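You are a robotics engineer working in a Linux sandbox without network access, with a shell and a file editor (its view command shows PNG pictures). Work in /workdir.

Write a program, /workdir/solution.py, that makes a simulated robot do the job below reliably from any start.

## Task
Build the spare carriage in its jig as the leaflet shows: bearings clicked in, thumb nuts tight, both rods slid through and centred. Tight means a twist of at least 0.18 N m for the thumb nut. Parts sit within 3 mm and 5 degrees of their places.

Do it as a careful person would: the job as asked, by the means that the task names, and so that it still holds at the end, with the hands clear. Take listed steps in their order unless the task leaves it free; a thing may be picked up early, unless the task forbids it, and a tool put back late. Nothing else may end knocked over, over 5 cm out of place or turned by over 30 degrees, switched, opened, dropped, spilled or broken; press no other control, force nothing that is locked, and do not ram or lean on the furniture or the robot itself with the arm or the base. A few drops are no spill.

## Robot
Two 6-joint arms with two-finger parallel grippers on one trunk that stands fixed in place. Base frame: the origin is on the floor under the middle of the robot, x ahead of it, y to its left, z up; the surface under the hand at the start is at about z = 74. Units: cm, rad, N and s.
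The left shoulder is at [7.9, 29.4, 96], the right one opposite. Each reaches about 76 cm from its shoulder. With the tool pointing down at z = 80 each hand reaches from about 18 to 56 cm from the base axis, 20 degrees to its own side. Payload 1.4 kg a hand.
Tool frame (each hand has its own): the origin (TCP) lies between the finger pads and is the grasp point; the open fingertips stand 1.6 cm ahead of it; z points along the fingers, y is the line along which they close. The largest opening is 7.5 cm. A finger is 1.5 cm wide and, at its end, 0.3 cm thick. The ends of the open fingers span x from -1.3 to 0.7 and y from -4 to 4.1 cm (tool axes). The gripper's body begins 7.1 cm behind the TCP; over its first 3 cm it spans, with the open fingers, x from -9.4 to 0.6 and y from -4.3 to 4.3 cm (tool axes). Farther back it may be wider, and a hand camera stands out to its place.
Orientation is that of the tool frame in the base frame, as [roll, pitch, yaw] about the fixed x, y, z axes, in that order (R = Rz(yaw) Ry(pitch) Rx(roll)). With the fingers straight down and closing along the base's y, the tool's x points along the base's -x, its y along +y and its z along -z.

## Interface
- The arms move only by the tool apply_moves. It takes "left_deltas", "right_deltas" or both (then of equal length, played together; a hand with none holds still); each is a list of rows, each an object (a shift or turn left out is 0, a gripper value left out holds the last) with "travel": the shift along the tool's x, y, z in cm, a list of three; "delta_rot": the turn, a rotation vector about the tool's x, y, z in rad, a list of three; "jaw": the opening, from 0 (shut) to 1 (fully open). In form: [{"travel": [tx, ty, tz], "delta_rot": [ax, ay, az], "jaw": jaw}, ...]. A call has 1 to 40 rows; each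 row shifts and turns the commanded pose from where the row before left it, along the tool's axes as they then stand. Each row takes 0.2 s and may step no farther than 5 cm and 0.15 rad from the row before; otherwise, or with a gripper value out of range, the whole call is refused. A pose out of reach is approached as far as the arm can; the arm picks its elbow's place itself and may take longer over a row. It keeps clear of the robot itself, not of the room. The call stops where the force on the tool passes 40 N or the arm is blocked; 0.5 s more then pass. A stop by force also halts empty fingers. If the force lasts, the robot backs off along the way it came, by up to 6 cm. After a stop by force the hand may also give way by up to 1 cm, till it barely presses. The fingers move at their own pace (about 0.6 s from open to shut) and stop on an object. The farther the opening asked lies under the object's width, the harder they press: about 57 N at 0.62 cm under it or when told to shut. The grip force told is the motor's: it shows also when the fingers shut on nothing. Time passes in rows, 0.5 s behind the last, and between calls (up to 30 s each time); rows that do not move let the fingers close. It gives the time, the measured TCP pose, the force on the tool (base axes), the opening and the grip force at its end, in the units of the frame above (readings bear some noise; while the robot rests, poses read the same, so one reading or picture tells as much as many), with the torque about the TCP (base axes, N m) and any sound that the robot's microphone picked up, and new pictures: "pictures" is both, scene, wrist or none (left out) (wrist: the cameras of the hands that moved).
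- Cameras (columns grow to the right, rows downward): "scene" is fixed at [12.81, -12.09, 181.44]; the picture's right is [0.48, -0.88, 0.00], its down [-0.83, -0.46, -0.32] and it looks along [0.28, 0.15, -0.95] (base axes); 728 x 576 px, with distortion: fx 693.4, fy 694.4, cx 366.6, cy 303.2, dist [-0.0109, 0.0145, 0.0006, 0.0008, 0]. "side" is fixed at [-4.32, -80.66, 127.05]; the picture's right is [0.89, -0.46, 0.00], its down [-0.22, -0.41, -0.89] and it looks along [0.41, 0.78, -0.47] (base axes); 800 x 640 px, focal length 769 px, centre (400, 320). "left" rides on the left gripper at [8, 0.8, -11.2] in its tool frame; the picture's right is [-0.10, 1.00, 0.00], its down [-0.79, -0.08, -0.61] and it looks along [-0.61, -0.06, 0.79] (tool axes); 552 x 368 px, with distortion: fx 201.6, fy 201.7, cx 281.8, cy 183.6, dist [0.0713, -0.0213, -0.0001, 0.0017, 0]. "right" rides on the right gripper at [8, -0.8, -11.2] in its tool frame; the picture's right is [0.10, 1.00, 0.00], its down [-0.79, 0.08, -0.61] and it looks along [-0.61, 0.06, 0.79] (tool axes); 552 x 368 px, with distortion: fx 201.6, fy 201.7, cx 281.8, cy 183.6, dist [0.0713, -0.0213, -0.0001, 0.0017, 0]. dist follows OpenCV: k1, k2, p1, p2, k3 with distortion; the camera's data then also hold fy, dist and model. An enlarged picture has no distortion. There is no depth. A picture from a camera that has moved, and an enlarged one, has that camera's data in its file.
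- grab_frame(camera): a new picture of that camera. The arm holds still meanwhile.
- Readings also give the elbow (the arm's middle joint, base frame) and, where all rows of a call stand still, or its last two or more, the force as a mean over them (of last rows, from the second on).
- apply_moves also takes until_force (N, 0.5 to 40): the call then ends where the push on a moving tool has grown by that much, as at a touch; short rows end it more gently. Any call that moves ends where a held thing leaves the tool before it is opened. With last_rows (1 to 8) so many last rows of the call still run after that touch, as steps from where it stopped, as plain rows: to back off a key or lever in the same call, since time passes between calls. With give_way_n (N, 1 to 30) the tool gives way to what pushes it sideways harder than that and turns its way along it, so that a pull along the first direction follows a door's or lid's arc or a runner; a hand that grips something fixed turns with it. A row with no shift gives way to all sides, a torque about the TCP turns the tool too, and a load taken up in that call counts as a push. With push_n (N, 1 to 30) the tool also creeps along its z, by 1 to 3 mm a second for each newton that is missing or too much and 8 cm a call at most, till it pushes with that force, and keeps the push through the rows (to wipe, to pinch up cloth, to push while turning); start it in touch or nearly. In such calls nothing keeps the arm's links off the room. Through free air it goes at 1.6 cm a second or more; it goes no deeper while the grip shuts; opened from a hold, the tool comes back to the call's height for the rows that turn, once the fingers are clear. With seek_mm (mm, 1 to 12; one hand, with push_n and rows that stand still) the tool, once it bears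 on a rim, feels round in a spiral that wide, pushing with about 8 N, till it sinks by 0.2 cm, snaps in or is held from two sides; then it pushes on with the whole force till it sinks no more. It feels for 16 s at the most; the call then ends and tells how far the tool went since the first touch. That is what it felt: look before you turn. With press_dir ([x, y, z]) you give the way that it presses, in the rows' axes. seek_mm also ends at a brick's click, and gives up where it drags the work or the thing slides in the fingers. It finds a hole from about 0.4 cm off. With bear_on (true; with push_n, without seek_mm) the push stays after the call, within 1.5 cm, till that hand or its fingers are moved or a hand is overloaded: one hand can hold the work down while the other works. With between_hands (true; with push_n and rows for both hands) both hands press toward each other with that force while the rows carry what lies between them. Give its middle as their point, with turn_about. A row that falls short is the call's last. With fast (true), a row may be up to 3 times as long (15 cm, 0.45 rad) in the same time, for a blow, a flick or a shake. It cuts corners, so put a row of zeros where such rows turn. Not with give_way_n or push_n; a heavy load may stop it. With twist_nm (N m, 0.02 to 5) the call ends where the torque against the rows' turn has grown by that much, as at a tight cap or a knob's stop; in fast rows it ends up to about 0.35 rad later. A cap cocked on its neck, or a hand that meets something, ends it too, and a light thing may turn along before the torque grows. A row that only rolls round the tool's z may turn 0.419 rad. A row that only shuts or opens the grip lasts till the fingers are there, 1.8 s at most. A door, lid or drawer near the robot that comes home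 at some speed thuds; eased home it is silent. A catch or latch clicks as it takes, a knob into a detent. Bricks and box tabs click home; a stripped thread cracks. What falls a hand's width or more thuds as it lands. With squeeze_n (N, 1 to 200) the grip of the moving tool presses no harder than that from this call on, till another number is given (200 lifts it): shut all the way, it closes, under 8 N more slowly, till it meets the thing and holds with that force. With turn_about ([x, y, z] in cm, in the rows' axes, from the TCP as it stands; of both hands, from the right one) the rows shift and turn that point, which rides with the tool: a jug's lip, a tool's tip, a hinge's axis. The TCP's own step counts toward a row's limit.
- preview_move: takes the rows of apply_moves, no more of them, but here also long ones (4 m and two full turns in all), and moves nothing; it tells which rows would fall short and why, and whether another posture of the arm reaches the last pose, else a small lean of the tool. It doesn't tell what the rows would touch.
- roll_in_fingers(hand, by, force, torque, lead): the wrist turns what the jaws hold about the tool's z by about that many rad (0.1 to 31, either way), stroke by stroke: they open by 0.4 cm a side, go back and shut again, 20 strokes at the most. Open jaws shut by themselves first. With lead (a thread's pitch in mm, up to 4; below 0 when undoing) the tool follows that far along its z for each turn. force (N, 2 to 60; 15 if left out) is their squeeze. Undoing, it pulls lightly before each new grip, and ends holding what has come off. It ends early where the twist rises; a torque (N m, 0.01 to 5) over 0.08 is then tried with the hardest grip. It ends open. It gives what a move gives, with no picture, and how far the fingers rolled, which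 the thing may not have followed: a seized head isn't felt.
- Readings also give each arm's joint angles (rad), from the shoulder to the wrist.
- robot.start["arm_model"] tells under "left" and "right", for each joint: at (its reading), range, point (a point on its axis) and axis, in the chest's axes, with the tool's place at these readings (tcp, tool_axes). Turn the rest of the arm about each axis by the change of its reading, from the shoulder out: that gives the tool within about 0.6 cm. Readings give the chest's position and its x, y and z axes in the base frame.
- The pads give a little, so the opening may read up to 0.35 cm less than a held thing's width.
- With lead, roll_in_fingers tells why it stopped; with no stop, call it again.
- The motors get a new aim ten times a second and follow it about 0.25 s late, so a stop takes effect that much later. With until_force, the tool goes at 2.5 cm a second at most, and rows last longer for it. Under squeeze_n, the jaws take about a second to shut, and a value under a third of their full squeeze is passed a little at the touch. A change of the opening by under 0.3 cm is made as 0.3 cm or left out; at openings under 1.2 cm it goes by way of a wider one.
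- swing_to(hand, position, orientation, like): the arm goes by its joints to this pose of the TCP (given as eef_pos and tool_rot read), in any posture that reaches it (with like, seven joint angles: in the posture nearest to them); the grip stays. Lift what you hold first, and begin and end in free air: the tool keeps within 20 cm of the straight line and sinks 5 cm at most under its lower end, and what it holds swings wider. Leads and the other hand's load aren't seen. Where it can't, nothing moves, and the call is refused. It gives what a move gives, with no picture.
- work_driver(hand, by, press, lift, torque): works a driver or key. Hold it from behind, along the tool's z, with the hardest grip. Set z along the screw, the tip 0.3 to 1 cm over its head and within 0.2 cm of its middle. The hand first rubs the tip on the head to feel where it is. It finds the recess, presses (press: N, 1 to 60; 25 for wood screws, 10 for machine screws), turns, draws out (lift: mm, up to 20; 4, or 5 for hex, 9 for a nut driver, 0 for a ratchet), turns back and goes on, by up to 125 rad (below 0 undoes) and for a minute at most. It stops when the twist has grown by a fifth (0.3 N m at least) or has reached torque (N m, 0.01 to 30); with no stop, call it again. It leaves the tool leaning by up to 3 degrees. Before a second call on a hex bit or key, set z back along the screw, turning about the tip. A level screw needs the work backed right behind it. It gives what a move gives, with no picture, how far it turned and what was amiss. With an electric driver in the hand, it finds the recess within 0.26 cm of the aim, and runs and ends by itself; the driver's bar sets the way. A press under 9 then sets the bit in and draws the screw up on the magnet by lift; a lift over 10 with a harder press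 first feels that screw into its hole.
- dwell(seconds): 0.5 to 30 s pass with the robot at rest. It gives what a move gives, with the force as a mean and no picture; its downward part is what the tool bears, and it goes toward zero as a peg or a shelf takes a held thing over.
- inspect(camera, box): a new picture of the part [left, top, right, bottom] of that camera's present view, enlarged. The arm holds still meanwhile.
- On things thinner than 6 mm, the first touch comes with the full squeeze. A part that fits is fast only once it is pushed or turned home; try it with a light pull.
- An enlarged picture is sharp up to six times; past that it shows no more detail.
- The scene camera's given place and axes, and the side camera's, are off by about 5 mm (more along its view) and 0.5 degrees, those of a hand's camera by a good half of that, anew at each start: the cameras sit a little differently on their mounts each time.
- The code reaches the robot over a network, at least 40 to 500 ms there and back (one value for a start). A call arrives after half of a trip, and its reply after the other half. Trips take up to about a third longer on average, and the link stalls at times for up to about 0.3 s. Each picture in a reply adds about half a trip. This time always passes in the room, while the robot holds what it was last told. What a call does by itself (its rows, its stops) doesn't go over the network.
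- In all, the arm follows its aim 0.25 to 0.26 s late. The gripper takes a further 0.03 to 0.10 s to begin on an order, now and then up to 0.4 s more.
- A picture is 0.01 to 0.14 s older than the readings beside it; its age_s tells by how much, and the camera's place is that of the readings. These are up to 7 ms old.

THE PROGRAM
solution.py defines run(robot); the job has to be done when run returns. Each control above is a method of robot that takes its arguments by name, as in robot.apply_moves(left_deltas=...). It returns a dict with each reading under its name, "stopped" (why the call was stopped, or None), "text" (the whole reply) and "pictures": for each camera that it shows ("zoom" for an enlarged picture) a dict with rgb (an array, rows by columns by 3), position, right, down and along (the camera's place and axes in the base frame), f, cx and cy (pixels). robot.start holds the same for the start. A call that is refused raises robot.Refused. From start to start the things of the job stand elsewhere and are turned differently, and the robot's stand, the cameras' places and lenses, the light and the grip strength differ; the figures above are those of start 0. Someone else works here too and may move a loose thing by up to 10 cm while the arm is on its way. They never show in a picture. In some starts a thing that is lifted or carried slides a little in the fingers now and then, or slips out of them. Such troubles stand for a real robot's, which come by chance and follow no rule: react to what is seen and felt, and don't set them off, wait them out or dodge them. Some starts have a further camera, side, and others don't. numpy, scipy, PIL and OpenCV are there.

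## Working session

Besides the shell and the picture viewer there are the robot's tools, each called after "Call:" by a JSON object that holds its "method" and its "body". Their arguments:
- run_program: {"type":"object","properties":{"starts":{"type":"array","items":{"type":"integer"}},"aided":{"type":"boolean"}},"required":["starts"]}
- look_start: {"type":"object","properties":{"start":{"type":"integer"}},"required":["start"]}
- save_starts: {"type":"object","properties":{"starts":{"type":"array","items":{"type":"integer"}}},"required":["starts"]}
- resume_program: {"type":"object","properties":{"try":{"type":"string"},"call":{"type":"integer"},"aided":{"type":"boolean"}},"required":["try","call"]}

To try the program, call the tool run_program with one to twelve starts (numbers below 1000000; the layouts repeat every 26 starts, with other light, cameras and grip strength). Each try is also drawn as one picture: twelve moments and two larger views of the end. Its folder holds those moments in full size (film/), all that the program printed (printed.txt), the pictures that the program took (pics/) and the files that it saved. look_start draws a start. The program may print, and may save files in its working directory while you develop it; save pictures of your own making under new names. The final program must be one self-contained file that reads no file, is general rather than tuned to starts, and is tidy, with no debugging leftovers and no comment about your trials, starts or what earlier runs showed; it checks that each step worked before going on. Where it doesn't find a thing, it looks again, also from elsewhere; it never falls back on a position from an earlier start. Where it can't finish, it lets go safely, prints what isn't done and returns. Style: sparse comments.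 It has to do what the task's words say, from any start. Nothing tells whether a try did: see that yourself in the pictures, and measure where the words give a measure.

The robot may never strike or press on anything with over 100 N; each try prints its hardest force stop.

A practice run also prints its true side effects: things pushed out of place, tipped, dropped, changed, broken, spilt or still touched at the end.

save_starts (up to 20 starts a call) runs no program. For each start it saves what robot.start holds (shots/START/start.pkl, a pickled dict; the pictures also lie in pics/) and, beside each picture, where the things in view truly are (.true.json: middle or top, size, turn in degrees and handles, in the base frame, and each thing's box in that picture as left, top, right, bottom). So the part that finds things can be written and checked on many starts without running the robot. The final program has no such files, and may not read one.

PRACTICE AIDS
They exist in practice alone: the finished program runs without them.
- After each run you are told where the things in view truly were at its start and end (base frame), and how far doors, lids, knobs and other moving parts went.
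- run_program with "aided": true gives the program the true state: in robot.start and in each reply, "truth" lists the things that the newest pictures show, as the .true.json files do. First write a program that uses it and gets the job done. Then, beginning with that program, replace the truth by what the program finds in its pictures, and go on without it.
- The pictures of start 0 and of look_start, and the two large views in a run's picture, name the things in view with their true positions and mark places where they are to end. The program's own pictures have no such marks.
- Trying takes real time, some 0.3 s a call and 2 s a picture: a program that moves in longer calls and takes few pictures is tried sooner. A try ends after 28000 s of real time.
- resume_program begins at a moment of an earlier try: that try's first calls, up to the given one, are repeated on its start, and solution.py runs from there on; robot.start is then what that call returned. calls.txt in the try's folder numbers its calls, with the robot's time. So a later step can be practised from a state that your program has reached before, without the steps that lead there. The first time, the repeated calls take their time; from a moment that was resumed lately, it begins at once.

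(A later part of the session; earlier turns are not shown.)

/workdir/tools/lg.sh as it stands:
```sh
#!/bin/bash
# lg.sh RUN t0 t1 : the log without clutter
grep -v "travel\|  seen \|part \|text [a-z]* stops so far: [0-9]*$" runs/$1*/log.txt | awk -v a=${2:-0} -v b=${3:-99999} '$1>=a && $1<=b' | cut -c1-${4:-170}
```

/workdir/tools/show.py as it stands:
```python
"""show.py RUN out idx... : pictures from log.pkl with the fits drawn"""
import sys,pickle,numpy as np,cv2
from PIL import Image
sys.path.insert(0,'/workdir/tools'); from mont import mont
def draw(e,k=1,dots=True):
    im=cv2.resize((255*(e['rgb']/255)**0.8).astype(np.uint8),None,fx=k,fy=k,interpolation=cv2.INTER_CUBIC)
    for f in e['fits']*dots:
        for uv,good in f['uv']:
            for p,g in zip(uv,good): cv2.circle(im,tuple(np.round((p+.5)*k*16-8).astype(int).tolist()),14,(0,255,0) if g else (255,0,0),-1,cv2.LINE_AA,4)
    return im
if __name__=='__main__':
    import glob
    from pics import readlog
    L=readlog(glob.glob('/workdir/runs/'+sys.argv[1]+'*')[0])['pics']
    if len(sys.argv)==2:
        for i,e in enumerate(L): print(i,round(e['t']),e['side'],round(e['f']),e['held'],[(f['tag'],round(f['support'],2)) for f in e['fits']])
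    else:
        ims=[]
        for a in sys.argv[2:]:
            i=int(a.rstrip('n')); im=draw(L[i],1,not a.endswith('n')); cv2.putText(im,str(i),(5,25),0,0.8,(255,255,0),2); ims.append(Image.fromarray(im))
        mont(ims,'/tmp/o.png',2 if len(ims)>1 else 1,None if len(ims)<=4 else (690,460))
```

```bash
cd /workdir && cp -r src src_v28 && cat src/e_find.py && python3 tools/show.py 028_start8330
```

```text
# ---------------------------------------------------------------- finding things

CELL = 0.25
AREA = (14, -66, 96, 62)


def grid(z, cell=CELL, area=AREA):
    x, y = np.meshgrid(np.arange(area[0], area[2], cell), np.arange(area[1], area[3], cell), indexing="ij")
    return np.stack([x, y, np.full_like(x, z)], -1)


def look_up(pic, image, points):
    """The image's values at these points, and which of them the picture shows."""
    uv = pic.project(points)
    seen = pic.inside(uv, 1) & (pic.pose.inv()(points)[..., 2] > 3)
    return sample(image, uv), seen & (sample(shade(pic, [pic.hand], 0.3), uv) < 0.5)


def scene(pic, things):
    return [(t.kind.solids, pic.pose.inv() @ t.pose) for t in things]


def shade(pic, bodies, margin=0.0):
    """The part of the picture that these solids (with poses in the camera's axes) cover."""
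    mask = np.zeros((pic.h, pic.w), np.uint8)
    for solids, pose in bodies:
        for s in solids:
            local = pose(s.corners)
            if local[:, 2].max() > 2:
                hull = cv2.convexHull(np.round(pic.pixel(local)).astype(np.int32))
                cv2.fillConvexPoly(mask, hull, 1)
                width = round(2 * margin * pic.f / max(local[:, 2].mean(), 6))
                if width > 1:
                    cv2.polylines(mask, [hull], True, 1, width)
    return mask.astype(np.float32)


def chroma(rgb):
    light = np.log(rgb + 8)
    return np.stack([light[..., 0] - light[..., 1], light[..., 2] - light[..., 1]], -1)


def table_tint(pic, guess):
    hues = chroma(pic.smooth(0.8)[::4, ::4]).reshape(-1, 2)
    for reach in (0.16, 0.08):
        near = np.linalg.norm(hues - guess, axis=1) < reach
        if near.mean() > 0.15:
            guess = np.median(hues[near], 0)
    return guess


def off_table(pic):
    """Each pixel's hue, as a difference from the table's."""
    return chroma(pic.smooth(max(0.8, pic.f / 700))) - table_tint(pic, pic.tint).astype(np.float32)


def glare(pic):
    """Wood or gold so bright that the picture's red is at its limit."""
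    rgb = pic.smooth(0.8)
    return ramp(rgb[..., 0], 232, 246) * ramp(rgb[..., 2], 215, 195)


def colours(pic):
    """How far each pixel looks like the green table, like wood or gold, and like paper."""
    red, blue = np.moveaxis(off_table(pic), -1, 0)
    green = ramp(np.hypot(red, 0.7 * blue), 0.16, 0.09)
    warm = ramp(red, 0.18, 0.28) * ramp(blue - red, -0.2, -0.35)
    paper = ramp(red, 0.07, 0.13) * ramp(blue - red, -0.3, -0.2) * ramp(pic.smooth(0.8)[..., 1], 80, 120)
    bright = glare(pic)
    return np.stack([green * (1 - bright), np.maximum(warm, bright), paper * (1 - bright)], -1).astype(np.float32)


def mosaic(pics, z):
    """The colours on one level as seen from above, each place from its best view."""
    points, total, weights = grid(z), 0.0, 1e-30
    for pic in pics:
        view, seen = look_up(pic, colours(pic), points)
        ray = points - pic.pose.p
        weight = seen * (pic.f * np.abs(ray[..., 2]) / np.linalg.norm(ray, axis=-1) ** 3) ** 6
        total, weights = total + view * weight[..., None], weights + weight
    return (total / weights[..., None]).astype(np.float32), points


def within(x, y, hx, hy):
    return (np.abs(x) < hx) & (np.abs(y) < hy)


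def match(contrast, points, inside, around, yaws, size):
    """Where and how turned a shape stands out best from its surroundings."""
    u, v = np.meshgrid(*[np.arange(-size, size + 0.01, CELL)] * 2, indexing="ij")
    found = []
    for yaw in yaws:
        x, y = (u * math.cos(a) + v * math.sin(a) for a in (yaw, yaw + math.pi / 2))
        a, b = inside(x, y), around(x, y) & ~inside(x, y)
        score = cv2.filter2D(contrast, -1, (a / a.sum() - b / b.sum()).astype(np.float32), borderType=cv2.BORDER_CONSTANT)
        i = np.unravel_index(score.argmax(), score.shape)
        found.append((score[i] / 2, Pose(rot(yaw * UP), points[i])))
    return max(found, key=lambda f: f[0])


def covered(points, things, margin):
    """Which points lie over or under these things."""
    mask = np.zeros(points.shape[:-1], bool)
    for thing in things:
        local, corners = thing.pose.inv()(points), thing.kind.points
        mask |= np.all(np.abs(local - (corners.max(0) + corners.min(0)) / 2)[..., :2] < np.ptp(corners, axis=0)[:2] / 2 + margin, -1)
    return mask


def find_slab(pics, z, hx, hy, taken):
    """Searches for a wooden or golden oblong away from the things already found."""
    view, points = mosaic(pics, z)
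    contrast = np.where(covered(points, taken, 0.3), -0.3, view[..., 1] - view[..., 0]).astype(np.float32)
    return match(contrast, points, lambda x, y: within(x, y, hx, hy), lambda x, y: within(x, y, hx + 1.5, hy + 1.5),
                 np.arange(-90, 90, 3) * RAD, math.ceil(math.hypot(hx, hy)) + 2)


def find_rod(pics, table, taken):
    """Searches for a long thin stripe on the table."""
    view, points = mosaic(pics, TABLE + 0.4)
    thin = cv2.morphologyEx(1 - view[..., 0], cv2.MORPH_TOPHAT, cv2.getStructuringElement(cv2.MORPH_ELLIPSE, (9, 9)))
    thin[covered(points, taken, 0.3) | (inset(table, points) < 0.5)] = 0
    merit, pose = match(2 * thin, points, lambda x, y: within(x, y, 0.4, 10), lambda x, y: within(x, y, 1.4, 11),
                        np.arange(-90, 90, 1.5) * RAD, 12)
    return merit, pose @ Pose(ALONG)


def find_leaflet(pics):
    view, points = mosaic(pics, TABLE)
    return match(view[..., 2] - view[..., 0], points, lambda x, y: within(x - 0.6, y, 0.6, 21),
                 lambda x, y: within(x + 0.4, y, 1.6, 23), np.arange(-45, 45, 1.5) * RAD, 24)


def find_table(pics):
    """The outline of the table's top, as far as it was seen."""
    view, points = mosaic(pics, TABLE)
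    green = cv2.morphologyEx((view[..., 0] > 0.5).astype(np.uint8), cv2.MORPH_OPEN, np.ones((5, 5)))
    labels, n = ndimage.label(green)
    large = np.flatnonzero(np.bincount(labels.ravel(), minlength=n + 1)[1:] > 1500) + 1
    hull = cv2.convexHull(points[np.isin(labels, large)][:, :2].astype(np.float32))
    return prism(cv2.approxPolyDP(hull, 0.4, True)[:, 0], TABLE - 1, TABLE, ANY)


def inset(table, points):
    """How far these points lie inside the table's outline."""
    return np.min(table.offsets[:-2] - points @ table.normals[:-2].T, -1)


def find_jig(pic):
    """Searches a picture for four dark clips on a yellow plate; gives the best fit."""
    cell = 0.4
    points = grid(DECK + 0.3, cell)
    warm, seen = look_up(pic, colours(pic)[..., 1], points)
    u, v = np.meshgrid(*[np.arange(-24, 25) * cell] * 2, indexing="ij")
    found = []
    for yaw in np.arange(-90, 90, 10) * RAD:
        for scale in (0.88, 1.0, 1.13):
            x, y = (np.abs(u * math.cos(a) + v * math.sin(a)) / scale for a in (yaw, yaw + math.pi / 2))
            clips = within(x - 4.2, y - 3.6, 1.0, 1.4)
            plate = within(x, y, 7, 7.5) & ~within(x - 4.2, y - 3.6, 1.5, 2.0)
            score = cv2.filter2D(warm * seen, -1, (plate / plate.sum() - clips / clips.sum()).astype(np.float32))
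            i = np.unravel_index(score.argmax(), score.shape)
            found.append((score[i], yaw, scale, vec(*points[i][:2], DECK)))
    fits = []
    for _, yaw, scale, place in sorted(found, key=lambda f: -f[0])[:6]:
        pose = pic.pose.inv() @ Pose(rot(yaw * UP), place)
        pose = slide(pic, JIG, Pose(pose.R, pose.p / scale), [pic.hand], 12, turns=np.arange(-2, 3) * 0.04)
        fits.append(Fit([pic], JIG, pose, stiffness(3, 0.08), [pic.hand], reaches=(10, 7, 4, 2.5)))
    return max(fits, key=lambda fit: fit.support * min(fit.count, 150))


def rod_end(pics, pose, others, end, span):
    """How far along the axis one end of a rod is seen from where it should be, and how clearly."""
    shifts, steps = np.arange(-span, span + 0.01, 0.04), vec(-1, 0, 1)
    score = -6 * np.abs(shifts) / span
    for pic in pics:
        def strength(outline, points):
            uv = pic.pixel(pose(points))
            return (ramp(outline.response(uv, steps, 1.0).max(1), 3, 14) - 0.4) * pic.inside(uv, 3)

        sides = Outline(pic, [cylinder(0.4, end * (10 - span), end * (10 + span), STEEL, n=16)], pose, others)
        sides.keep(np.abs(end * sides.points[:, 2] - 10) < span - 0.01)
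        if len(sides.points):
            score += (end * (sides.points[:, 2] - shifts[:, None]) < 10) @ strength(sides, sides.points)
        rim = Outline(pic, ROD.solids, pose, others, 2.0, margin=-100)
        rim.keep(end * rim.points[:, 2] > 9.85)
        if len(rim.points):
            score += [np.sum(strength(rim, rim.points + s * UP) - strength(rim, rim.points * (0.4, 0.4, 1) + s * UP))
                      for s in shifts]
    shift = shifts[score.argmax()]
    return shift, score.max() - score[np.abs(shifts - shift) > 0.35].max()


def rod_tip(pic, pose):
    """The shift across the view that takes a held rod's far end to where it is seen, or None."""
    eye, tip, axis = pose.inv().p, pose(9.9 * UP), pose.R[:, 2]
    facing = math.atan2(eye[1], eye[0]) + np.linspace(-1.35, 1.35, 19)
    rim = pose(np.c_[0.4 * np.cos(facing), 0.4 * np.sin(facing), np.full(19, 9.9)])
    shifts, way = np.arange(-1.1, 0.9, 0.02), unit(axis - unit(tip) * (unit(tip) @ axis))
    uv = pic.pixel(rim[:, None] + shifts[:, None] * way)
    side = pic.f / tip[2] * 0.04 * unit(np.diff(pic.pixel(rim[[0, -1]]), axis=0)[0])
    clear = np.all([np.isinf(cast(pic, [pic.hand], (uv + d).reshape(-1, 2))[0]) for d in (side, -side)], 0).reshape(19, -1)
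    clear, colours = clear[:, 4:] & clear[:, :-4], sample(pic.smooth(1.0), uv)
    change = np.minimum(np.linalg.norm(colours[:, 4:] - colours[:, :-4], axis=2), 80)
    strength = np.sum(change * clear, 0) / np.maximum(clear.sum(0), 1)
    peaks = np.flatnonzero((strength == ndimage.maximum_filter1d(strength, 9)) & (strength > max(15, 0.4 * strength.max())))
    note('  tip', [(round(shifts[2 + i], 2), int(strength[i]), int(clear[:, i].sum())) for i in peaks[:3]])  #DBG
    if len(peaks) and strength[peaks[0]] > 40 and clear[:, peaks[0]].sum() > 1:
        return shifts[2 + peaks[0]] * way
    return None


def nut_bore(pic, pose):
    """How clearly a nut's bore, in a plain face, is seen where this pose puts it: from 0 to 1."""
    facing, light = -unit(pose.p) @ pose.R[:, 2], np.log(pic.smooth(0.8) + 8)
    bore, around = (sample(light, pic.pixel(pose(ring(r, top if facing > 0 else -bottom, 24))))
                    for r, top, bottom in ((0.18, 0.65, 0.58), (0.53, 0.65, 0.65)))
    face = np.median(around, 0)
    contrast = np.percentile(np.linalg.norm(bore - face, axis=1), 40)
    return contrast / (contrast + np.percentile(np.linalg.norm(around - face, axis=1), 85) + 0.1) if abs(facing) > 0.25 else 0.6


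def attitudes(kind):
    """The directions in which a loose part's axis may point."""
    rings = [(0, 1), (28, 6), (58, 10)] + ([(90, 12), (180, 1)] if kind is NUT else [(90, 24)])
    return [math.cos(tilt * RAD) * UP + math.sin(tilt * RAD) * level(2 * math.pi * k / n)
            for tilt, n in rings for k in range(n // 2 if n == 24 else n)]


def floor_at(things, point, margin=0.0):
    """The height of what a part at this place rests on."""
    tops = [TABLE]
    for t in things:
        if t.kind in (BOARD, HOLDER, CARRIAGE, COVER, COVER_REST, ROD_REST):
            slab, local = t.kind.solids[0].corners, t.pose.inv()(point)
            top = t.pose.p[2] + slab[:, 2].max()
            if within(local[0], local[1], *slab[:, :2].max(0) + margin) and (t.kind is not COVER or point[2] > top - 1):
                tops.append(top + 0.3 * (t.kind is CARRIAGE and within(abs(local[0]) - 4.2, abs(local[1]) - 3.6, 0.9, 1.3)))
    return max(tops)


class PartFinder:
    """Finds small parts in one picture by their hue, and fits their outlines."""

    def __init__(self, pic, things, table, doubt=0.5):
        self.pic, self.things, self.table = pic, things, table
        seen = lambda kinds: scene(pic, [t for t in things if t.kind in kinds])
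        self.hue = off_table(pic)
        wood = shade(pic, seen([BOARD, HOLDER, COVER, COVER_REST, ROD_REST]), doubt) > 0
        warm = wood & (colours(pic)[..., 1] > 0.8)
        tint = np.median(self.hue[warm], 0) if warm.sum() > 400 else vec(0.34, -0.23)
        distance = np.linalg.norm(self.hue, axis=2)
        distance[wood] = np.minimum(distance, np.linalg.norm(self.hue - tint, axis=2) - 0.04)[wood]
        distance[wood & (glare(pic) > 0.5) & (self.hue[..., 1] > tint[1] - 0.15)] = 0
        mounted = scene(pic, [t for t in things if t.mounted])
        dark = [([s for s in solids if s.material[-1] != WOOD and s.material[-1] != GOLD], pose)
                for solids, pose in seen([CARRIAGE, HOLDER, ROD, LEAFLET])]
        self.hidden = np.maximum(shade(pic, dark + mounted, doubt), shade(pic, [pic.hand], 0.25))
        light = pic.smooth(0.8)[..., 1]
        black = ramp(light / np.median(light), 0.33, 0.22)
        self.odd = (np.maximum(ramp(distance, 0.06, 0.15), black) * (1 - self.hidden)).astype(np.float32)
        self.others = [pic.hand] + seen([BOARD, HOLDER, COVER])

    def shows(self, point):
        uv = self.pic.project(footprint(point, 1.0, 0.5))
        return self.pic.inside(uv).all() and sample(self.hidden, uv).mean() < 0.15

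    def seeds(self):
        points = grid(TABLE + 1)
        odd, seen = look_up(self.pic, self.odd, points)
        odd = cv2.GaussianBlur(odd * seen * (inset(self.table, points) > -0.5), (0, 0), 0.45 / CELL)
        peaks = (odd > 0.3) & (odd == cv2.dilate(odd, np.ones((9, 9))))
        found = []
        for point in points[peaks][np.argsort(-odd[peaks])]:
            if inset(self.table, point) > 0.3 and all(norm(point - p) > 1.3 for p in found):
                found.append(point)
        return found

    def kinds(self, uv, scale):
        """The kinds of part that have the hue seen here."""
        around = uv + 0.5 * scale * np.stack(np.meshgrid(*[np.linspace(-1, 1, 7)] * 2), -1)
        odd = sample(self.odd, around) > 0.5
        if odd.sum() < 6:
            return []
        red, blue = np.median(sample(self.hue, around)[odd], 0)
        if blue - red > 0.45:
            return [IDLER]
        return [NUT] if blue < -0.15 else [NUT, BEARING, SPACER]

    def outlines(self, kind, uv, scale):
        """Poses at which this kind's silhouette covers the odd pixels, the best first."""
        pic, k, m = self.pic, scale / 12, 48
        around = uv + k * np.stack(np.meshgrid(*[np.arange(-m, m + 1)] * 2), -1)
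        known = (1 - sample(self.hidden, around)) * pic.inside(around)
        odd = (sample(self.odd, around) * known + 0.3 * (1 - known)).astype(np.float32)
        floor, found = floor_at(self.things, pic.on_level(uv, TABLE + 1.3)), []
        for axis in attitudes(kind):
            z = floor + kind.extent(axis)
            pose, mask = Pose(about(axis), pic.on_level(uv, z)), np.zeros((69, 69), np.uint8)
            for s in kind.solids:
                px = (pic.project(pose(s.corners)) - uv) / k + 34
                cv2.fillConvexPoly(mask, cv2.convexHull(np.round(px * 8).astype(np.int32)), 1, shift=3)
            rim = cv2.dilate(mask, np.ones((9, 9))) - mask
            score = cv2.matchTemplate(odd, (mask / mask.sum() - rim / rim.sum()).astype(np.float32), cv2.TM_CCORR)
            v, u = np.unravel_index(score.argmax(), score.shape)
            usual = abs(axis[2]) < 0.1 if kind is BEARING else axis[2] > 0.99
            found.append((score[v, u] + 0.04 * usual, Pose(pose.R, pic.on_level(uv + k * vec(u - 14, v - 14), z))))
        return sorted(found, key=lambda f: -f[0])

    def face(self, kind, pose):
        """Brightness round the bore at the end that faces the camera, against the surroundings."""
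        pic, light = self.pic, self.pic.smooth(0.8)[..., 1]
        facing = -unit(pose.p) @ pose.R[:, 2]
        uv = pic.pixel(pose(ring(0.8 if kind is NUT else 0.5, math.copysign(kind.half, facing), 16)))
        uv = uv[pic.inside(uv) & (sample(self.hidden, uv) < 0.5)]
        near = (shade(pic, [(kind.solids, pose)], 1.5) > 0) & (self.odd < 0.2) & (self.hidden < 0.5)
        if abs(facing) < 0.3 or len(uv) < 6 or not near.any():
            return None
        return np.median(sample(light, uv)) / np.percentile((np.where(self.hue[..., 0] > 0.2, 0.85, 1) * light)[near], 70)

    def shine(self, kind, pose):
        """How streaky the part's side is, from 0 (matt) to 1 (polished)."""
        side = np.vstack([ring(kind.radius, z * kind.half, 48) for z in (-0.5, 0, 0.5)])
        front = (side * (1, 1, 0)) @ pose.R.T @ -unit(pose.p) > 0.45 * kind.radius
        light = np.log(sample(self.pic.smooth(0.8), self.pic.pixel(pose(side)))[:, 1] + 8)
        streaks = np.abs(light - np.roll(light, 2))[front & np.roll(front, 2)]
        return ramp(streaks.mean(), 0.07, 0.14) if len(streaks) > 8 else 0.5

    def likeness(self, kind, pose, grey):
        """A bearing shines and has dark ends, a spacer is matt and bright, and a nut is grey only where it glares."""
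        upward = abs((self.pic.pose.R @ pose.R)[2, 2])
        usual = 0.1 * (upward < 0.25 if kind is BEARING else upward > 0.95)
        if kind is NUT and self.pic.f / pose.p[2] > 25:
            usual += 0.6 * (nut_bore(self.pic, pose) - 0.8)
        if not grey:
            return usual
        if kind is BEARING:
            usual -= 0.18 * (1 - self.shine(kind, pose))
        elif kind is SPACER:
            usual -= 0.35 * self.shine(kind, pose) + 0.12 * (upward < 0.95)
        face = self.face(kind, pose)
        if face is None:
            return usual + {BEARING: 0.0, SPACER: -0.15, NUT: -0.6}[kind]
        bounds = {BEARING: (1.0, 0.65), SPACER: (0.5 + 0.1 * upward, 0.75 + 0.15 * upward), NUT: (1.0, 1.25)}[kind]
        return usual + 0.6 * ramp(face, *bounds) - 0.55

    def part_at(self, point):
        pic, uv = self.pic, self.pic.project(point)
        scale, found = pic.f / pic.pose.inv()(point)[2], []
        kinds = self.kinds(uv, scale)
        for kind in kinds:
            for rank, (score, pose) in enumerate(self.outlines(kind, uv, scale)):
                if score > 0.4 and (rank < 2 or kinds == [NUT] and scale > 25 and all(t.merit < 2 for t in found)):
                    firm = stiffness(vec(0.5, 0.5, 0.3), 0.15, pic.pose.R.T)
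                    fit = Fit([pic], kind.solids, pic.pose.inv() @ pose, firm, self.others, spacing=max(1.5, scale / 12),
                              reaches=(max(3, 0.3 * scale), max(2.5, 0.12 * scale), 2.5))
                    merit = score + fit.support * min(1, fit.count / 40) + self.likeness(kind, fit.pose, len(kinds) > 1)
                    known = any(t.kind is kind and not t.mounted and norm(t.pose.p - pose.p) < 1.5 for t in self.things)
                    found.append(Thing(kind, pic.pose @ fit.pose, merit + 0.12 * known))
                    found[-1].info = (score, fit.support, fit.count, merit); found[-1].fit = fit  #DBG
        return max(found, key=lambda t: t.merit, default=None)

    def parts(self):
        found = [self.part_at(seed) for seed in self.seeds()]
        return distinct([t for t in found if t and t.merit > 1.15])


def distinct(things, apart=1.4):
    """The best of those that stand at one place."""
    kept = []
    for thing in sorted(things, key=lambda t: -t.merit):
        if all(norm((thing.pose.p - t.pose.p)[:2]) > apart for t in kept):
            kept.append(thing)
    return kept
0 0 right 462 None []
1 0 left 464 None []
2 9 right 358 None [('jig', 0.17)]
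3 13 right 358 None [('jig', 0.43)]
4 17 right 358 None [('jig', 0.18)]
5 21 right 358 None [('jig', 0.23)]
```

```bash
cd /workdir && cat src/g_bench.py
```

```text
# ---------------------------------------------------------------- moving about and looking

TILES = ([20, 0, 296, 184], [256, 0, 532, 184])
# Poses to look from, for the left arm and mirrored for the right: x, y, z, heading, tilt.
VIEWS = [(30, 35, 100, 0, 0), (30, 12, 100, -15, 0), (52, 22, 102, -5, 20)]
MORE_VIEWS = [(40, 42, 100, 15, 10), (42, 4, 98, -30, 15), (24, 24, 97, -10, -5), (55, 36, 102, 8, 25)]
JIG_VIEWS = [(44, 10, 98, 0, 10), (44, -4, 98, -15, 20), (36, 18, 99, 0, 0), (52, 16, 100, 0, 20)]
PARKED = (26, 48, 98, 35, 5)


def footprint(centre, radius, height=1.0):
    return np.vstack([ring(radius, z, 12) for z in (-height, height)]) + centre


class Bench:
    """The two arms, and what is known of the things on the table."""

    def __init__(self, robot):
        self.arms = self.right, self.left = Arm(robot, "right"), Arm(robot, "left")
        self.things = [Thing(PLATFORM, Pose(p=TABLE * UP))]
        self.jig = self.table = self.busy = None
        self.failures, self.bad_grips = [], []

    def listen(self):
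        for arm in self.arms:
            arm.heard = ""

    def heard(self, sound):
        return any(sound in arm.heard for arm in self.arms)

    def room(self, *without):
        return Room([t for t in self.things if t not in without])

    def loose(self, *kinds):
        return [t for t in self.things if t.kind in kinds and not t.mounted]

    def lacking(self, kind):
        return COUNTS[kind] - sum(t.kind is kind and t.mounted for t in self.things)

    def failed(self, thing):
        return sum(norm((p - thing.pose.p)[:2]) < 1.5 for p in self.failures)

    def likeliest(self, kind):
        """The loose things of a kind that are most to be believed in."""
        return sorted(self.loose(kind), key=lambda t: 0.25 * self.failed(t) - t.merit)[:self.lacking(kind)]

    def prune(self, keep=None):
        """Forgets doubtful parts beyond the number that there must be."""
        for kind in SMALL:
            sure = self.likeliest(kind) + [keep]
            self.things = [t for t in self.things if t not in self.loose(kind) or t in sure or t.merit > 1.45]

    def raised(self, arm, q, height):
        J = arm.kin.jacobian(q)
        out = unit((arm.pose(q).p - arm.kin.base) * (1, 1, 0))
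        step = np.linalg.solve(np.array([out @ J[:3, 1:3], J[2, 1:3]]) + [[0, -6], [0, 0]], [-0.3 * height, height])
        return np.clip(q + np.r_[0, step, 0, 0, 0], LIMITS[:, 0] + 0.04, LIMITS[:, 1] - 0.04)

    def travel(self, arm, pose, jaw=None):
        """Goes to a pose in free air, rising on the way as far as is needed to clear things."""
        if self.busy is not arm:
            if self.busy:
                self.park(self.busy)
            arm.resume()
        self.busy = arm
        if norm(pose.p - arm.pose().p) > 12:
            arm.trim = Pose()
        room, start, goal = self.room(arm.held), arm.links(), arm.solve(arm.reachable(pose, 0.7))[0]
        width = max(arm.width, jaw or 0)

        def clearance(q):
            tool = arm.pose(q)
            load = room.distance((tool @ arm.hold)(arm.held.kind.points)) if arm.held else 9
            return min(room.clearance(arm, tool, width), load)

        enough, routes = min(2.0, 0.8 * clearance(start), 0.8 * clearance(goal)), []
        for height in (0, 3, 6, 10, 15):
            stops = [start, self.raised(arm, start, height), self.raised(arm, goal, height), goal] if height else [start, goal]
            least = min(clearance(q) for a, b in zip(stops, stops[1:]) for q in arm.sweep(a, b, 1.5))
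            routes.append((least, [q for a, b in zip(stops, stops[1:]) for q in arm.sweep(a, b)]))
            if least >= enough:
                break
        if jaw is not None:
            arm.jaw = min(jaw, OPENING)
        note('travel', arm.side, pose.p, 'rise', height, 'least', float(best(routes)[0]))  #DBG
        arm.glide(best(routes)[1], rest=2)

    def visit(self, arm, view, jaw=None):
        x, y, z, heading, tilt = view
        pose = Pose(tool_axes(arm.sign * heading * RAD, tilt * RAD), [x, arm.sign * y, z])
        while arm.solve(pose)[1] < 0.2 and pose.p[2] > 92:
            pose = pose.moved(-UP)
        self.travel(arm, pose, jaw)

    def park(self, arm):
        self.visit(arm, PARKED)
        self.busy = None

    def rise(self, arm, height, step=1.5):
        above = lambda: arm.reachable(arm.pose().moved(height * UP))
        while height > 1 and arm.solve(above())[1] < 0.03:
            height -= 0.5
        arm.move(above(), step, free=False)

    def assembly(self):
        """The carriage as far as it is built."""
        return PLATE + [s.placed(self.jig.inv() @ t.pose) for t in self.things if t.mounted for s in t.kind.solids]

    def occluders(self, arm, pic):
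        """What hides parts of the jig: the hand, what it holds, and what lies loose on the carriage."""
        lying = [t for t in self.loose(*COUNTS) if t is not arm.held and covered(t.pose.p, self.loose(CARRIAGE), 0)]
        return [pic.hand] + scene(pic, lying) + ([(arm.held.kind.solids, arm.eye.inv() @ arm.hold)] if arm.held else [])

    def sight(self, arm, pics=None):
        """Fits the jig in a picture, and corrects the arm's model by it."""
        pics = pics or [arm.look_at(self.jig(footprint(-UP, 11)))]
        pose, _, spread = arm.expect(self.jig)
        doubt, solids, others = math.sqrt(max(np.linalg.eigvalsh(spread[:2, :2]))), STAND + self.assembly(), self.occluders(arm, pics[0])
        span = int(np.clip(pics[0].f / max(pose.p[2], 5) * (2.5 * doubt + 0.6), 12, 120))
        start = slide(pics[0], solids, pose, others, span, turns=np.arange(-2, 3) * 0.035 if doubt > 1 else (0.0,))
        firm = np.linalg.inv(4 * spread + np.linalg.inv(stiffness(0.5, 0.015)))
        fit = Fit(pics, solids, start, firm, others, prior=pose, reaches=(10, 7, 4, 2.5))
        note('sight', arm.side, 'doubt', doubt, 'sup', fit.support, fit.count, twist(pose, fit.pose) * [1, 1, 1, 57, 57, 57]); snap('sight', fit, pics)  #DBG
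        if fit.support < 0.6 or fit.count < 100:
            return False
        arm.learn(self.jig, fit)
        arm.anchor(self.jig, fit.pose)
        return True

    def glimpse(self, arm, pic):
        """Corrects the hand's place by a part of the jig that a picture happens to show."""
        pose, scale = pic.pose.inv() @ self.jig, pic.f / norm(self.jig.p - pic.pose.p)
        fit = Fit([pic], STAND + self.assembly(), pose, stiffness(vec(0.4, 0.4, 0.15), 0.002, pic.pose.R.T),
                  self.occluders(arm, pic), reaches=(0.6 * scale, 0.25 * scale, 5, 2.5))
        note('glimpse', fit.support, fit.count, twist(self.jig, pic.pose @ fit.pose)[:3]); snap('glimpse', fit, [pic])  #DBG
        if fit.support > 0.6 and fit.count > 80:
            arm.anchor(self.jig, fit.pose)
            pic.pose = arm.camera()

    def anchor(self, arm, *close):
        """Corrects the hand's place by a view of the carriage, and by any closer ones."""
        wide = arm.look_at(self.jig(footprint(0 * UP, 7.5)))
        pose, solids = wide.pose.inv() @ self.jig, self.assembly()
        others = self.occluders(arm, wide) + [(STAND, pose)]
        fits = [Fit([wide, *close], solids, pose, stiffness(0.25, 0.006), others, (9, 5, 2.5))]
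        if fits[0].support < 0.7:
            start = slide(wide, solids, pose, others, 36)
            fits.append(Fit([wide, *close], solids, start, stiffness(0.5, 0.01), others, (7, 4, 2.5), pose))
        fit = max(fits, key=lambda f: f.support + 0.03 * (f is fits[0]))
        note('register', np.array([f.support for f in fits]), fit.count, twist(self.jig, arm.camera() @ fit.pose) * [1, 1, 1, 57, 57, 57]); snap('reg', fit, [wide, *close])  #DBG
        if fit.support > 0.55:
            arm.anchor(self.jig, fit.pose)

    def locate_jig(self):
        arm = self.right
        for view in JIG_VIEWS:
            self.visit(arm, view, 0.0)
            pic = arm.look([115, 0, 437, 215])
            fit = find_jig(pic)
            note('jig', fit.support, fit.count); snap('jig', fit, [pic])  #DBG
            if fit.support > 0.62 and fit.count > 150:
                seen = pic.pose @ fit.pose
                self.jig = Pose(rot(wrap(math.atan2(seen.R[1, 0], seen.R[0, 0]), math.pi) * UP), vec(*seen.p[:2], DECK))
                if seen.R[:, 0] @ self.jig.R[:, 0] < 0:
                    fit.pose = fit.pose @ Pose(rot(math.pi * UP))
                arm.learn(self.jig, fit)
                self.things += [Thing(HOLDER, self.jig), Thing(CARRIAGE, self.jig)]
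                return
        raise Stuck("the jig was not found")

    def calibrate(self, arm):
        """Looks at the jig from several sides, to learn how the arm's readings err."""
        out = unit((self.jig.p - arm.kin.base) * (1, 1, 0))
        seen = 0
        for turn, tilt, height, aside in ((0, 15, 18, 0), (35, 20, 13, 0), (-35, 30, 9, 0), (0, 45, 8, 0),
                                          (-20, 10, 12, 14), (20, 25, 16, 6), (0, 30, 14, -4), (-15, 20, 18, 4)):
            pose = Pose(tool_axes(math.atan2(out[1], out[0]) + arm.sign * turn * RAD, tilt * RAD),
                        self.jig.p + height * UP - 0.6 * height * math.tan(tilt * RAD) * out + vec(-1, arm.sign * aside, 0))
            for _ in range(10):
                if arm.solve(pose)[1] > 0.5:
                    self.travel(arm, pose)
                    seen += self.sight(arm)
                    break
                pose = pose.moved(-2 * out)
            if seen == 5:
                return
        if seen < 3:
            raise Stuck("the " + arm.side + " hand's camera did not find the jig")

    def scan(self, arm, views):
        pics = []
        for view in views:
            self.visit(arm, view, 0.0)
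            pics += [arm.look(tile) for tile in TILES]
        return pics

    def survey(self):
        for arm in self.arms:
            if not arm.find_fingers():
                self.visit(arm, VIEWS[0])
                arm.find_fingers()
        self.park(self.left)
        self.locate_jig()
        pics = []
        for arm in self.arms:
            self.calibrate(arm)
            pics += self.scan(arm, VIEWS[::-1])
        if not self.find_fixtures(pics):
            pics += self.scan(self.left, MORE_VIEWS) + self.scan(self.right, MORE_VIEWS)
            if not self.find_fixtures(pics):
                raise Stuck("the cover or the rods were not found")
        self.list_parts(pics)

    def find_fixtures(self, pics):
        self.table = find_table(pics)
        found = [Thing(HOLDER, self.jig)]
        for kind, z, hx, hy in ((BOARD, 0.8, 7, 10), (COVER_REST, 1.9, 2.5, 6.2), (ROD_REST, 0.8, 4, 6)):
            merit, pose = find_slab(pics, TABLE + z, hx, hy, found)
            found.append(Thing(kind, pose.moved(-z * UP), merit))
        merit, pose = find_leaflet(pics)
        found.append(Thing(LEAFLET, pose, merit))
        _, board, cover_rest, rod_rest, leaflet = found
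        note('fixtures', [(t.kind.name, round(float(t.merit), 2), t.pose.p[:2]) for t in found])  #DBG
        if min(cover_rest.merit, rod_rest.merit) < 0.65:
            return False
        self.things += [t for t in found[1:] if t.merit > 0.5] + [Thing(COVER, cover_rest.pose.moved(RESTS[COVER] * UP), 2)]
        self.things += [Thing(ROD, rod_rest.pose @ Pose(ALONG, [x, 0, RESTS[ROD]]), 2) for x in (2.2, -2.2)]
        return True

    def list_parts(self, pics):
        sightings = [(t, pic, norm(t.pose.p - pic.pose.p)) for pic in pics for t in PartFinder(pic, self.things, self.table, 0.8).parts()]
        kept = []
        for thing, pic, distance in sorted(sightings, key=lambda s: 0.012 * s[2] - s[0].merit):
            if all(other is pic or norm(thing.pose.p - t.pose.p) > 0.5 + 0.06 * distance for t, other in kept):
                kept.append((thing, pic))
        found = [self.at_rest(t) for t, _ in kept]
        self.things = [t for t in self.things if t not in self.loose(*SMALL)] + found
        self.prune()
        for t in found: note('part', t.kind.name, t.pose.p, t.pose.R[:, 2], float(t.merit))  #DBG

    def list_large(self, pics, kind):
        """Puts down where the cover or the rods may be now: on their rest or on the table."""
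        self.things = [t for t in self.things if t not in self.loose(kind)]
        rest = self.loose(COVER_REST if kind is COVER else ROD_REST)[0]
        taken = [t for t in self.things if t.kind not in SMALL and t.kind is not PLATFORM]
        if kind is ROD:
            merit, pose = find_slab(pics, TABLE + 0.8, 4, 6, [t for t in taken if t is not rest])
            rest.pose = pose.moved(-0.8 * UP) if merit > 0.65 else rest.pose
            self.things += [Thing(ROD, rest.pose @ Pose(ALONG, [x, 0, RESTS[ROD]]), 0.5) for x in (2.2, -2.2)]
            merit, pose = find_rod(pics, self.table, taken)
            self.things += [Thing(ROD, pose, 1 + merit)] * bool(merit > 0.35)
        else:
            merit, pose = find_slab(pics, TABLE + 0.5, 2.5, 6.2, taken)
            self.things.append(Thing(COVER, pose.moved(-0.25 * UP) if merit > 0.65 else rest.pose.moved(RESTS[COVER] * UP), 2))
        note('large', kind.name, float(merit), pose.p, pose.R[:, 1])  #DBG

    def at_rest(self, part):
        """Sets a fitted part upright or level, and on what is under it, where it is nearly so."""
        axis, overhang = part.pose.R[:, 2], 0.0
        if abs(axis[2]) > 0.997 or abs(axis[2]) < 0.07:
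            resting = unit(axis * ((0, 0, 1) if abs(axis[2]) > 0.5 else (1, 1, 0)))
            part.pose, axis, overhang = part.pose.turned(swing(axis, resting)), resting, 0.5 * part.kind.radius
        lift = floor_at(self.things, part.pose.p, overhang) + part.kind.extent(axis) - part.pose.p[2]
        part.pose = part.pose.moved(lift * (lift > -0.55) * UP)
        return part

    def group(self, thing):
        """The thing, with the rest that it lies on and whatever else lies there."""
        for rest in self.loose(COVER_REST, ROD_REST):
            load = [t for t in self.loose(COVER, ROD) if t.pose.p[2] > TABLE + 1.5 and covered(t.pose.p, [rest], 0)]
            if thing in load:
                return [rest] + load
        return [thing]

    def refit(self, pic, thing, reach):
        """Corrects the place of a flat or long thing; gives by how much it is seen too high, or None."""
        group, centre = self.group(thing), thing.pose.p
        placed = lambda things: [s.placed(thing.pose.inv() @ t.pose) for t in things for s in t.kind.solids]
        solids, rest = placed(group), placed(t for t in group if t is not thing)
        firm = stiffness(vec(reach, reach, 0.25), vec(0.008, 0.008, 0.08), pic.pose.R.T)
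        pose, scale, fits = pic.pose.inv() @ thing.pose, pic.f / norm(centre - pic.pose.p), []
        for yaw in (None, 0, 0.035, -0.035, 0.07, -0.07):
            start = pose if yaw is None else slide(pic, solids, pic.pose.inv() @ thing.pose.turned(yaw * UP), [pic.hand], int(reach * scale))
            fits.append(Fit([pic], solids, start, firm, [pic.hand], (max(0.3 * scale, 6), max(0.12 * scale, 4), 3, 2.5), pose))
            if fits[-1].support > 0.8:
                break
        fit = max(fits, key=lambda f: f.support)
        own = Fit([pic], thing.kind.solids, fit.pose, stiffness(0.05, 0.005), [pic.hand, (rest, fit.pose)], (4, 2.5))
        seen = pic.pose @ fit.pose
        note('refit', thing.kind.name, np.array([f.support for f in fits]), fit.count, 'own', own.support, own.count, twist(thing.pose, seen) * [1, 1, 1, 57, 57, 57]); snap('refit', fit, [pic])  #DBG
        if fit.support < 0.4 or own.support < 0.5 or own.count < 30:
            return None
        yaw = twist(thing.pose, seen)[5]
        for t in group:
            t.pose = t.pose.turned(yaw * UP, centre).moved((seen.p - centre) * (1, 1, 0))
        return seen.p[2] - centre[2]

    def look_around(self, arm, centre, radius):
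        """Brings the parts near a place up to date; gives those that were seen."""
        pic = arm.look_at(footprint(centre, radius))
        if norm(centre - self.jig.p) < 14:
            self.glimpse(arm, pic)
        for thing in self.loose(BOARD, COVER):
            if np.linalg.norm(thing.pose(thing.kind.points) - centre, axis=1).min() < 5:
                self.refit(pic, thing, 1.2)
        finder = PartFinder(pic, self.things, self.table)
        found = [self.at_rest(t) for t in finder.parts() if norm(t.pose.p - centre) < 2 * radius]
        for thing in self.loose(*SMALL):
            if finder.shows(thing.pose.p) and norm(thing.pose.p - centre) < radius or any(
                    norm(thing.pose.p - t.pose.p) < 1.6 for t in found):
                self.things.remove(thing)
        self.things += found
        for t in found: note('  seen', t.kind.name, t.pose.p, t.pose.R[:, 2], np.round(t.info, 2)); snap('seen', t.fit, [pic])  #DBG
        return found

    def measure(self, arm, thing, enough=0.5):
        """Fits a loose thing in a close picture; its size tells how high the hand is."""
        kind = thing.kind
        if kind not in SMALL:
            high = self.refit(arm.look_at(thing.pose(1.2 * kind.points)), thing, 1.5)
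            arm.trim = arm.trim.moved(-(high or 0) * UP)
            return high is not None
        pic = arm.look_at(footprint(thing.pose.p, 2.0), kind.zoom)
        taller = [t for t in self.things if (t.mounted or t.kind not in (*SMALL, PLATFORM, LEAFLET))
                  and t.pose(t.kind.points)[:, 2].max() > thing.pose.p[2] + 0.3]
        fit = hunt(pic, kind.solids, pic.pose.inv() @ thing.pose, stiffness(0.4, 0.12), [pic.hand] + scene(pic, taller), 0.8)
        seen = pic.pose @ fit.pose
        note('measure', kind.name, fit.support, fit.count, seen.p - thing.pose.p, seen.R[:, 2]); snap('measure', fit, [pic])  #DBG
        if fit.support < enough or fit.count < 30:
            return False
        thing.pose = seen
        arm.trim = arm.trim.moved(self.at_rest(thing).pose.p - seen.p)
        return True

    def measure_held(self, arm, close=None):
        """Fits the held thing between the fingers."""
        kind, tool = arm.held.kind, arm.eye.inv()
        if kind is ROD:
            return self.measure_rod(arm, close)
        pic = close or arm.look_at((arm.pose() @ arm.hold)(kind.points * 1.15), kind.zoom)
        pitch = 0.15 if kind in SMALL else 0.04
        firm, scale = stiffness(vec(0.2, 0.05, 0.2), vec(0.03, pitch, 0.03), tool.R), pic.f / 14
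        reaches, fits = (max(0.15 * scale, 6), max(0.06 * scale, 4), 3, 2.5), []
        turns = (0,) if kind is BEARING and abs(arm.hold.R[1, 2]) > 0.9 else (0, 2 * pitch, -2 * pitch)
        for turn, x, z in itertools.product(turns, (0, -0.35, 0.35, -0.7, 0.7), (0, 0.35, -0.3, -0.65)):
            start = tool @ arm.hold.moved([x, 0, z]).turned([0, turn, 0])
            fits.append(Fit([pic], kind.solids, start, firm, [pic.hand], reaches))
            if fits[0].support > 0.72 or fits[-1].support > 0.85:
                break
        fit = max(fits, key=lambda f: f.support * min(1, f.count / 60) - 0.2 * norm(f.pose.p - tool(arm.hold.p)))
        note('held', kind.name, fit.support, fit.count, len(fits), twist(arm.hold, arm.eye @ fit.pose) * [1, 1, 1, 57, 57, 57], 'w', float(arm.width)); snap('held', fit, [pic])  #DBG
        if fit.support > 0.45 and fit.count > 25:
            arm.rehold(arm.eye @ fit.pose)

    def measure_rod(self, arm, close):
        """A held rod's sides tell how it lies across the fingers, its ends how far it has slid and dipped."""
        whole, pose = arm.look_at((arm.pose() @ arm.hold)(ROD.points * 1.15)), arm.eye.inv() @ arm.hold
        pics = [whole] + [close] * bool(close)
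        firm = stiffness(vec(0.01, 0.05, 0.01), vec(0.03, 0.001, 0.03), arm.eye.R.T)
        fit = Fit(pics, ROD.solids, pose, firm, [whole.hand], (8, 5, 3, 2.5))
        if fit.support > 0.45 and fit.count > 25:
            pose = fit.pose
        shift, clearness = rod_end([whole], pose, [whole.hand], -1, 1.6)
        if clearness > 10:
            pose = pose @ Pose(p=shift * UP)
        dip = close and rod_tip(close, pose)
        if dip is not None:
            pose = pose.turned(cross(pose.R[:, 2], dip) / 19, pose(-10 * UP))
        note('held rod', fit.support, fit.count, 'rear', float(shift), float(clearness), 'tip moved', (arm.eye @ pose)(10 * UP) - arm.hold(10 * UP), 'w', float(arm.width)); snap('held', fit, pics)  #DBG
        arm.rehold(arm.eye @ pose)

    def seen_at(self, arm, kind, seat, heights, enough=0.6):
        """The pose in which a thing that was let go is seen at or over its seat, or None."""
        pic = arm.look_at(seat(kind.points * 1.3) + np.mean(heights) * UP, kind.zoom)
        others, scale = [pic.hand, (self.assembly(), pic.pose.inv() @ self.jig)], pic.f / norm(seat.p - pic.pose.p)
        firm = stiffness(vec(0.1, 0.1, 0.3), 0.05, pic.pose.R.T)
        fits = [Fit([pic], kind.solids, pic.pose.inv() @ seat.moved(h * UP), firm, others, (0.2 * scale, 0.1 * scale, 3, 2.5))
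                for h in heights]
        fit = max(fits, key=lambda f: f.support * min(f.count, 60) + 4 * (f is fits[0]))
        note('seen at', kind.name, np.array([f.support for f in fits]), fit.count, twist(seat, pic.pose @ fit.pose) * [1, 1, 1, 57, 57, 57]); snap('seated', fit, [pic])  #DBG
        return pic.pose @ fit.pose if fit.support > enough and fit.count > 30 else None
```

```bash
cd /workdir && python3 tools/show2.py 8330:2 8330:3 8330:4 8330:5 && cat tools/show2.py | head -40; ./tools/lg.sh 028_start8330 0 100
```

```text
import sys,pickle,glob,numpy as np,cv2
from PIL import Image
sys.path.insert(0,'/workdir/tools'); from mont import mont; from show import draw; from pics import readlog
ims=[];C={}
for a in sys.argv[1:]:
    r,a=a.split(':')
    if r not in C: C[r]=readlog(glob.glob('/workdir/runs/*'+r+'*')[-1] if '_' in r else sorted(glob.glob('/workdir/runs/*start'+r))[-1])['pics']
    i=int(a.rstrip('n')); im=draw(C[r][i],1,not a.endswith('n')); cv2.putText(im,r+':'+str(i),(5,25),0,0.7,(255,255,0),2); ims.append(Image.fromarray(im))
mont(ims,'/tmp/o.png',2 if len(ims)<=4 else 3,None if len(ims)<=4 else (500,337))
     9 c9 jig 0.17 260
    13 c11 jig 0.43 122
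    17 c13 jig 0.18 296
    21 c15 jig 0.23 358
    21 c15 Traceback (most recent call last):
    21 c15 CPU 4.41
```

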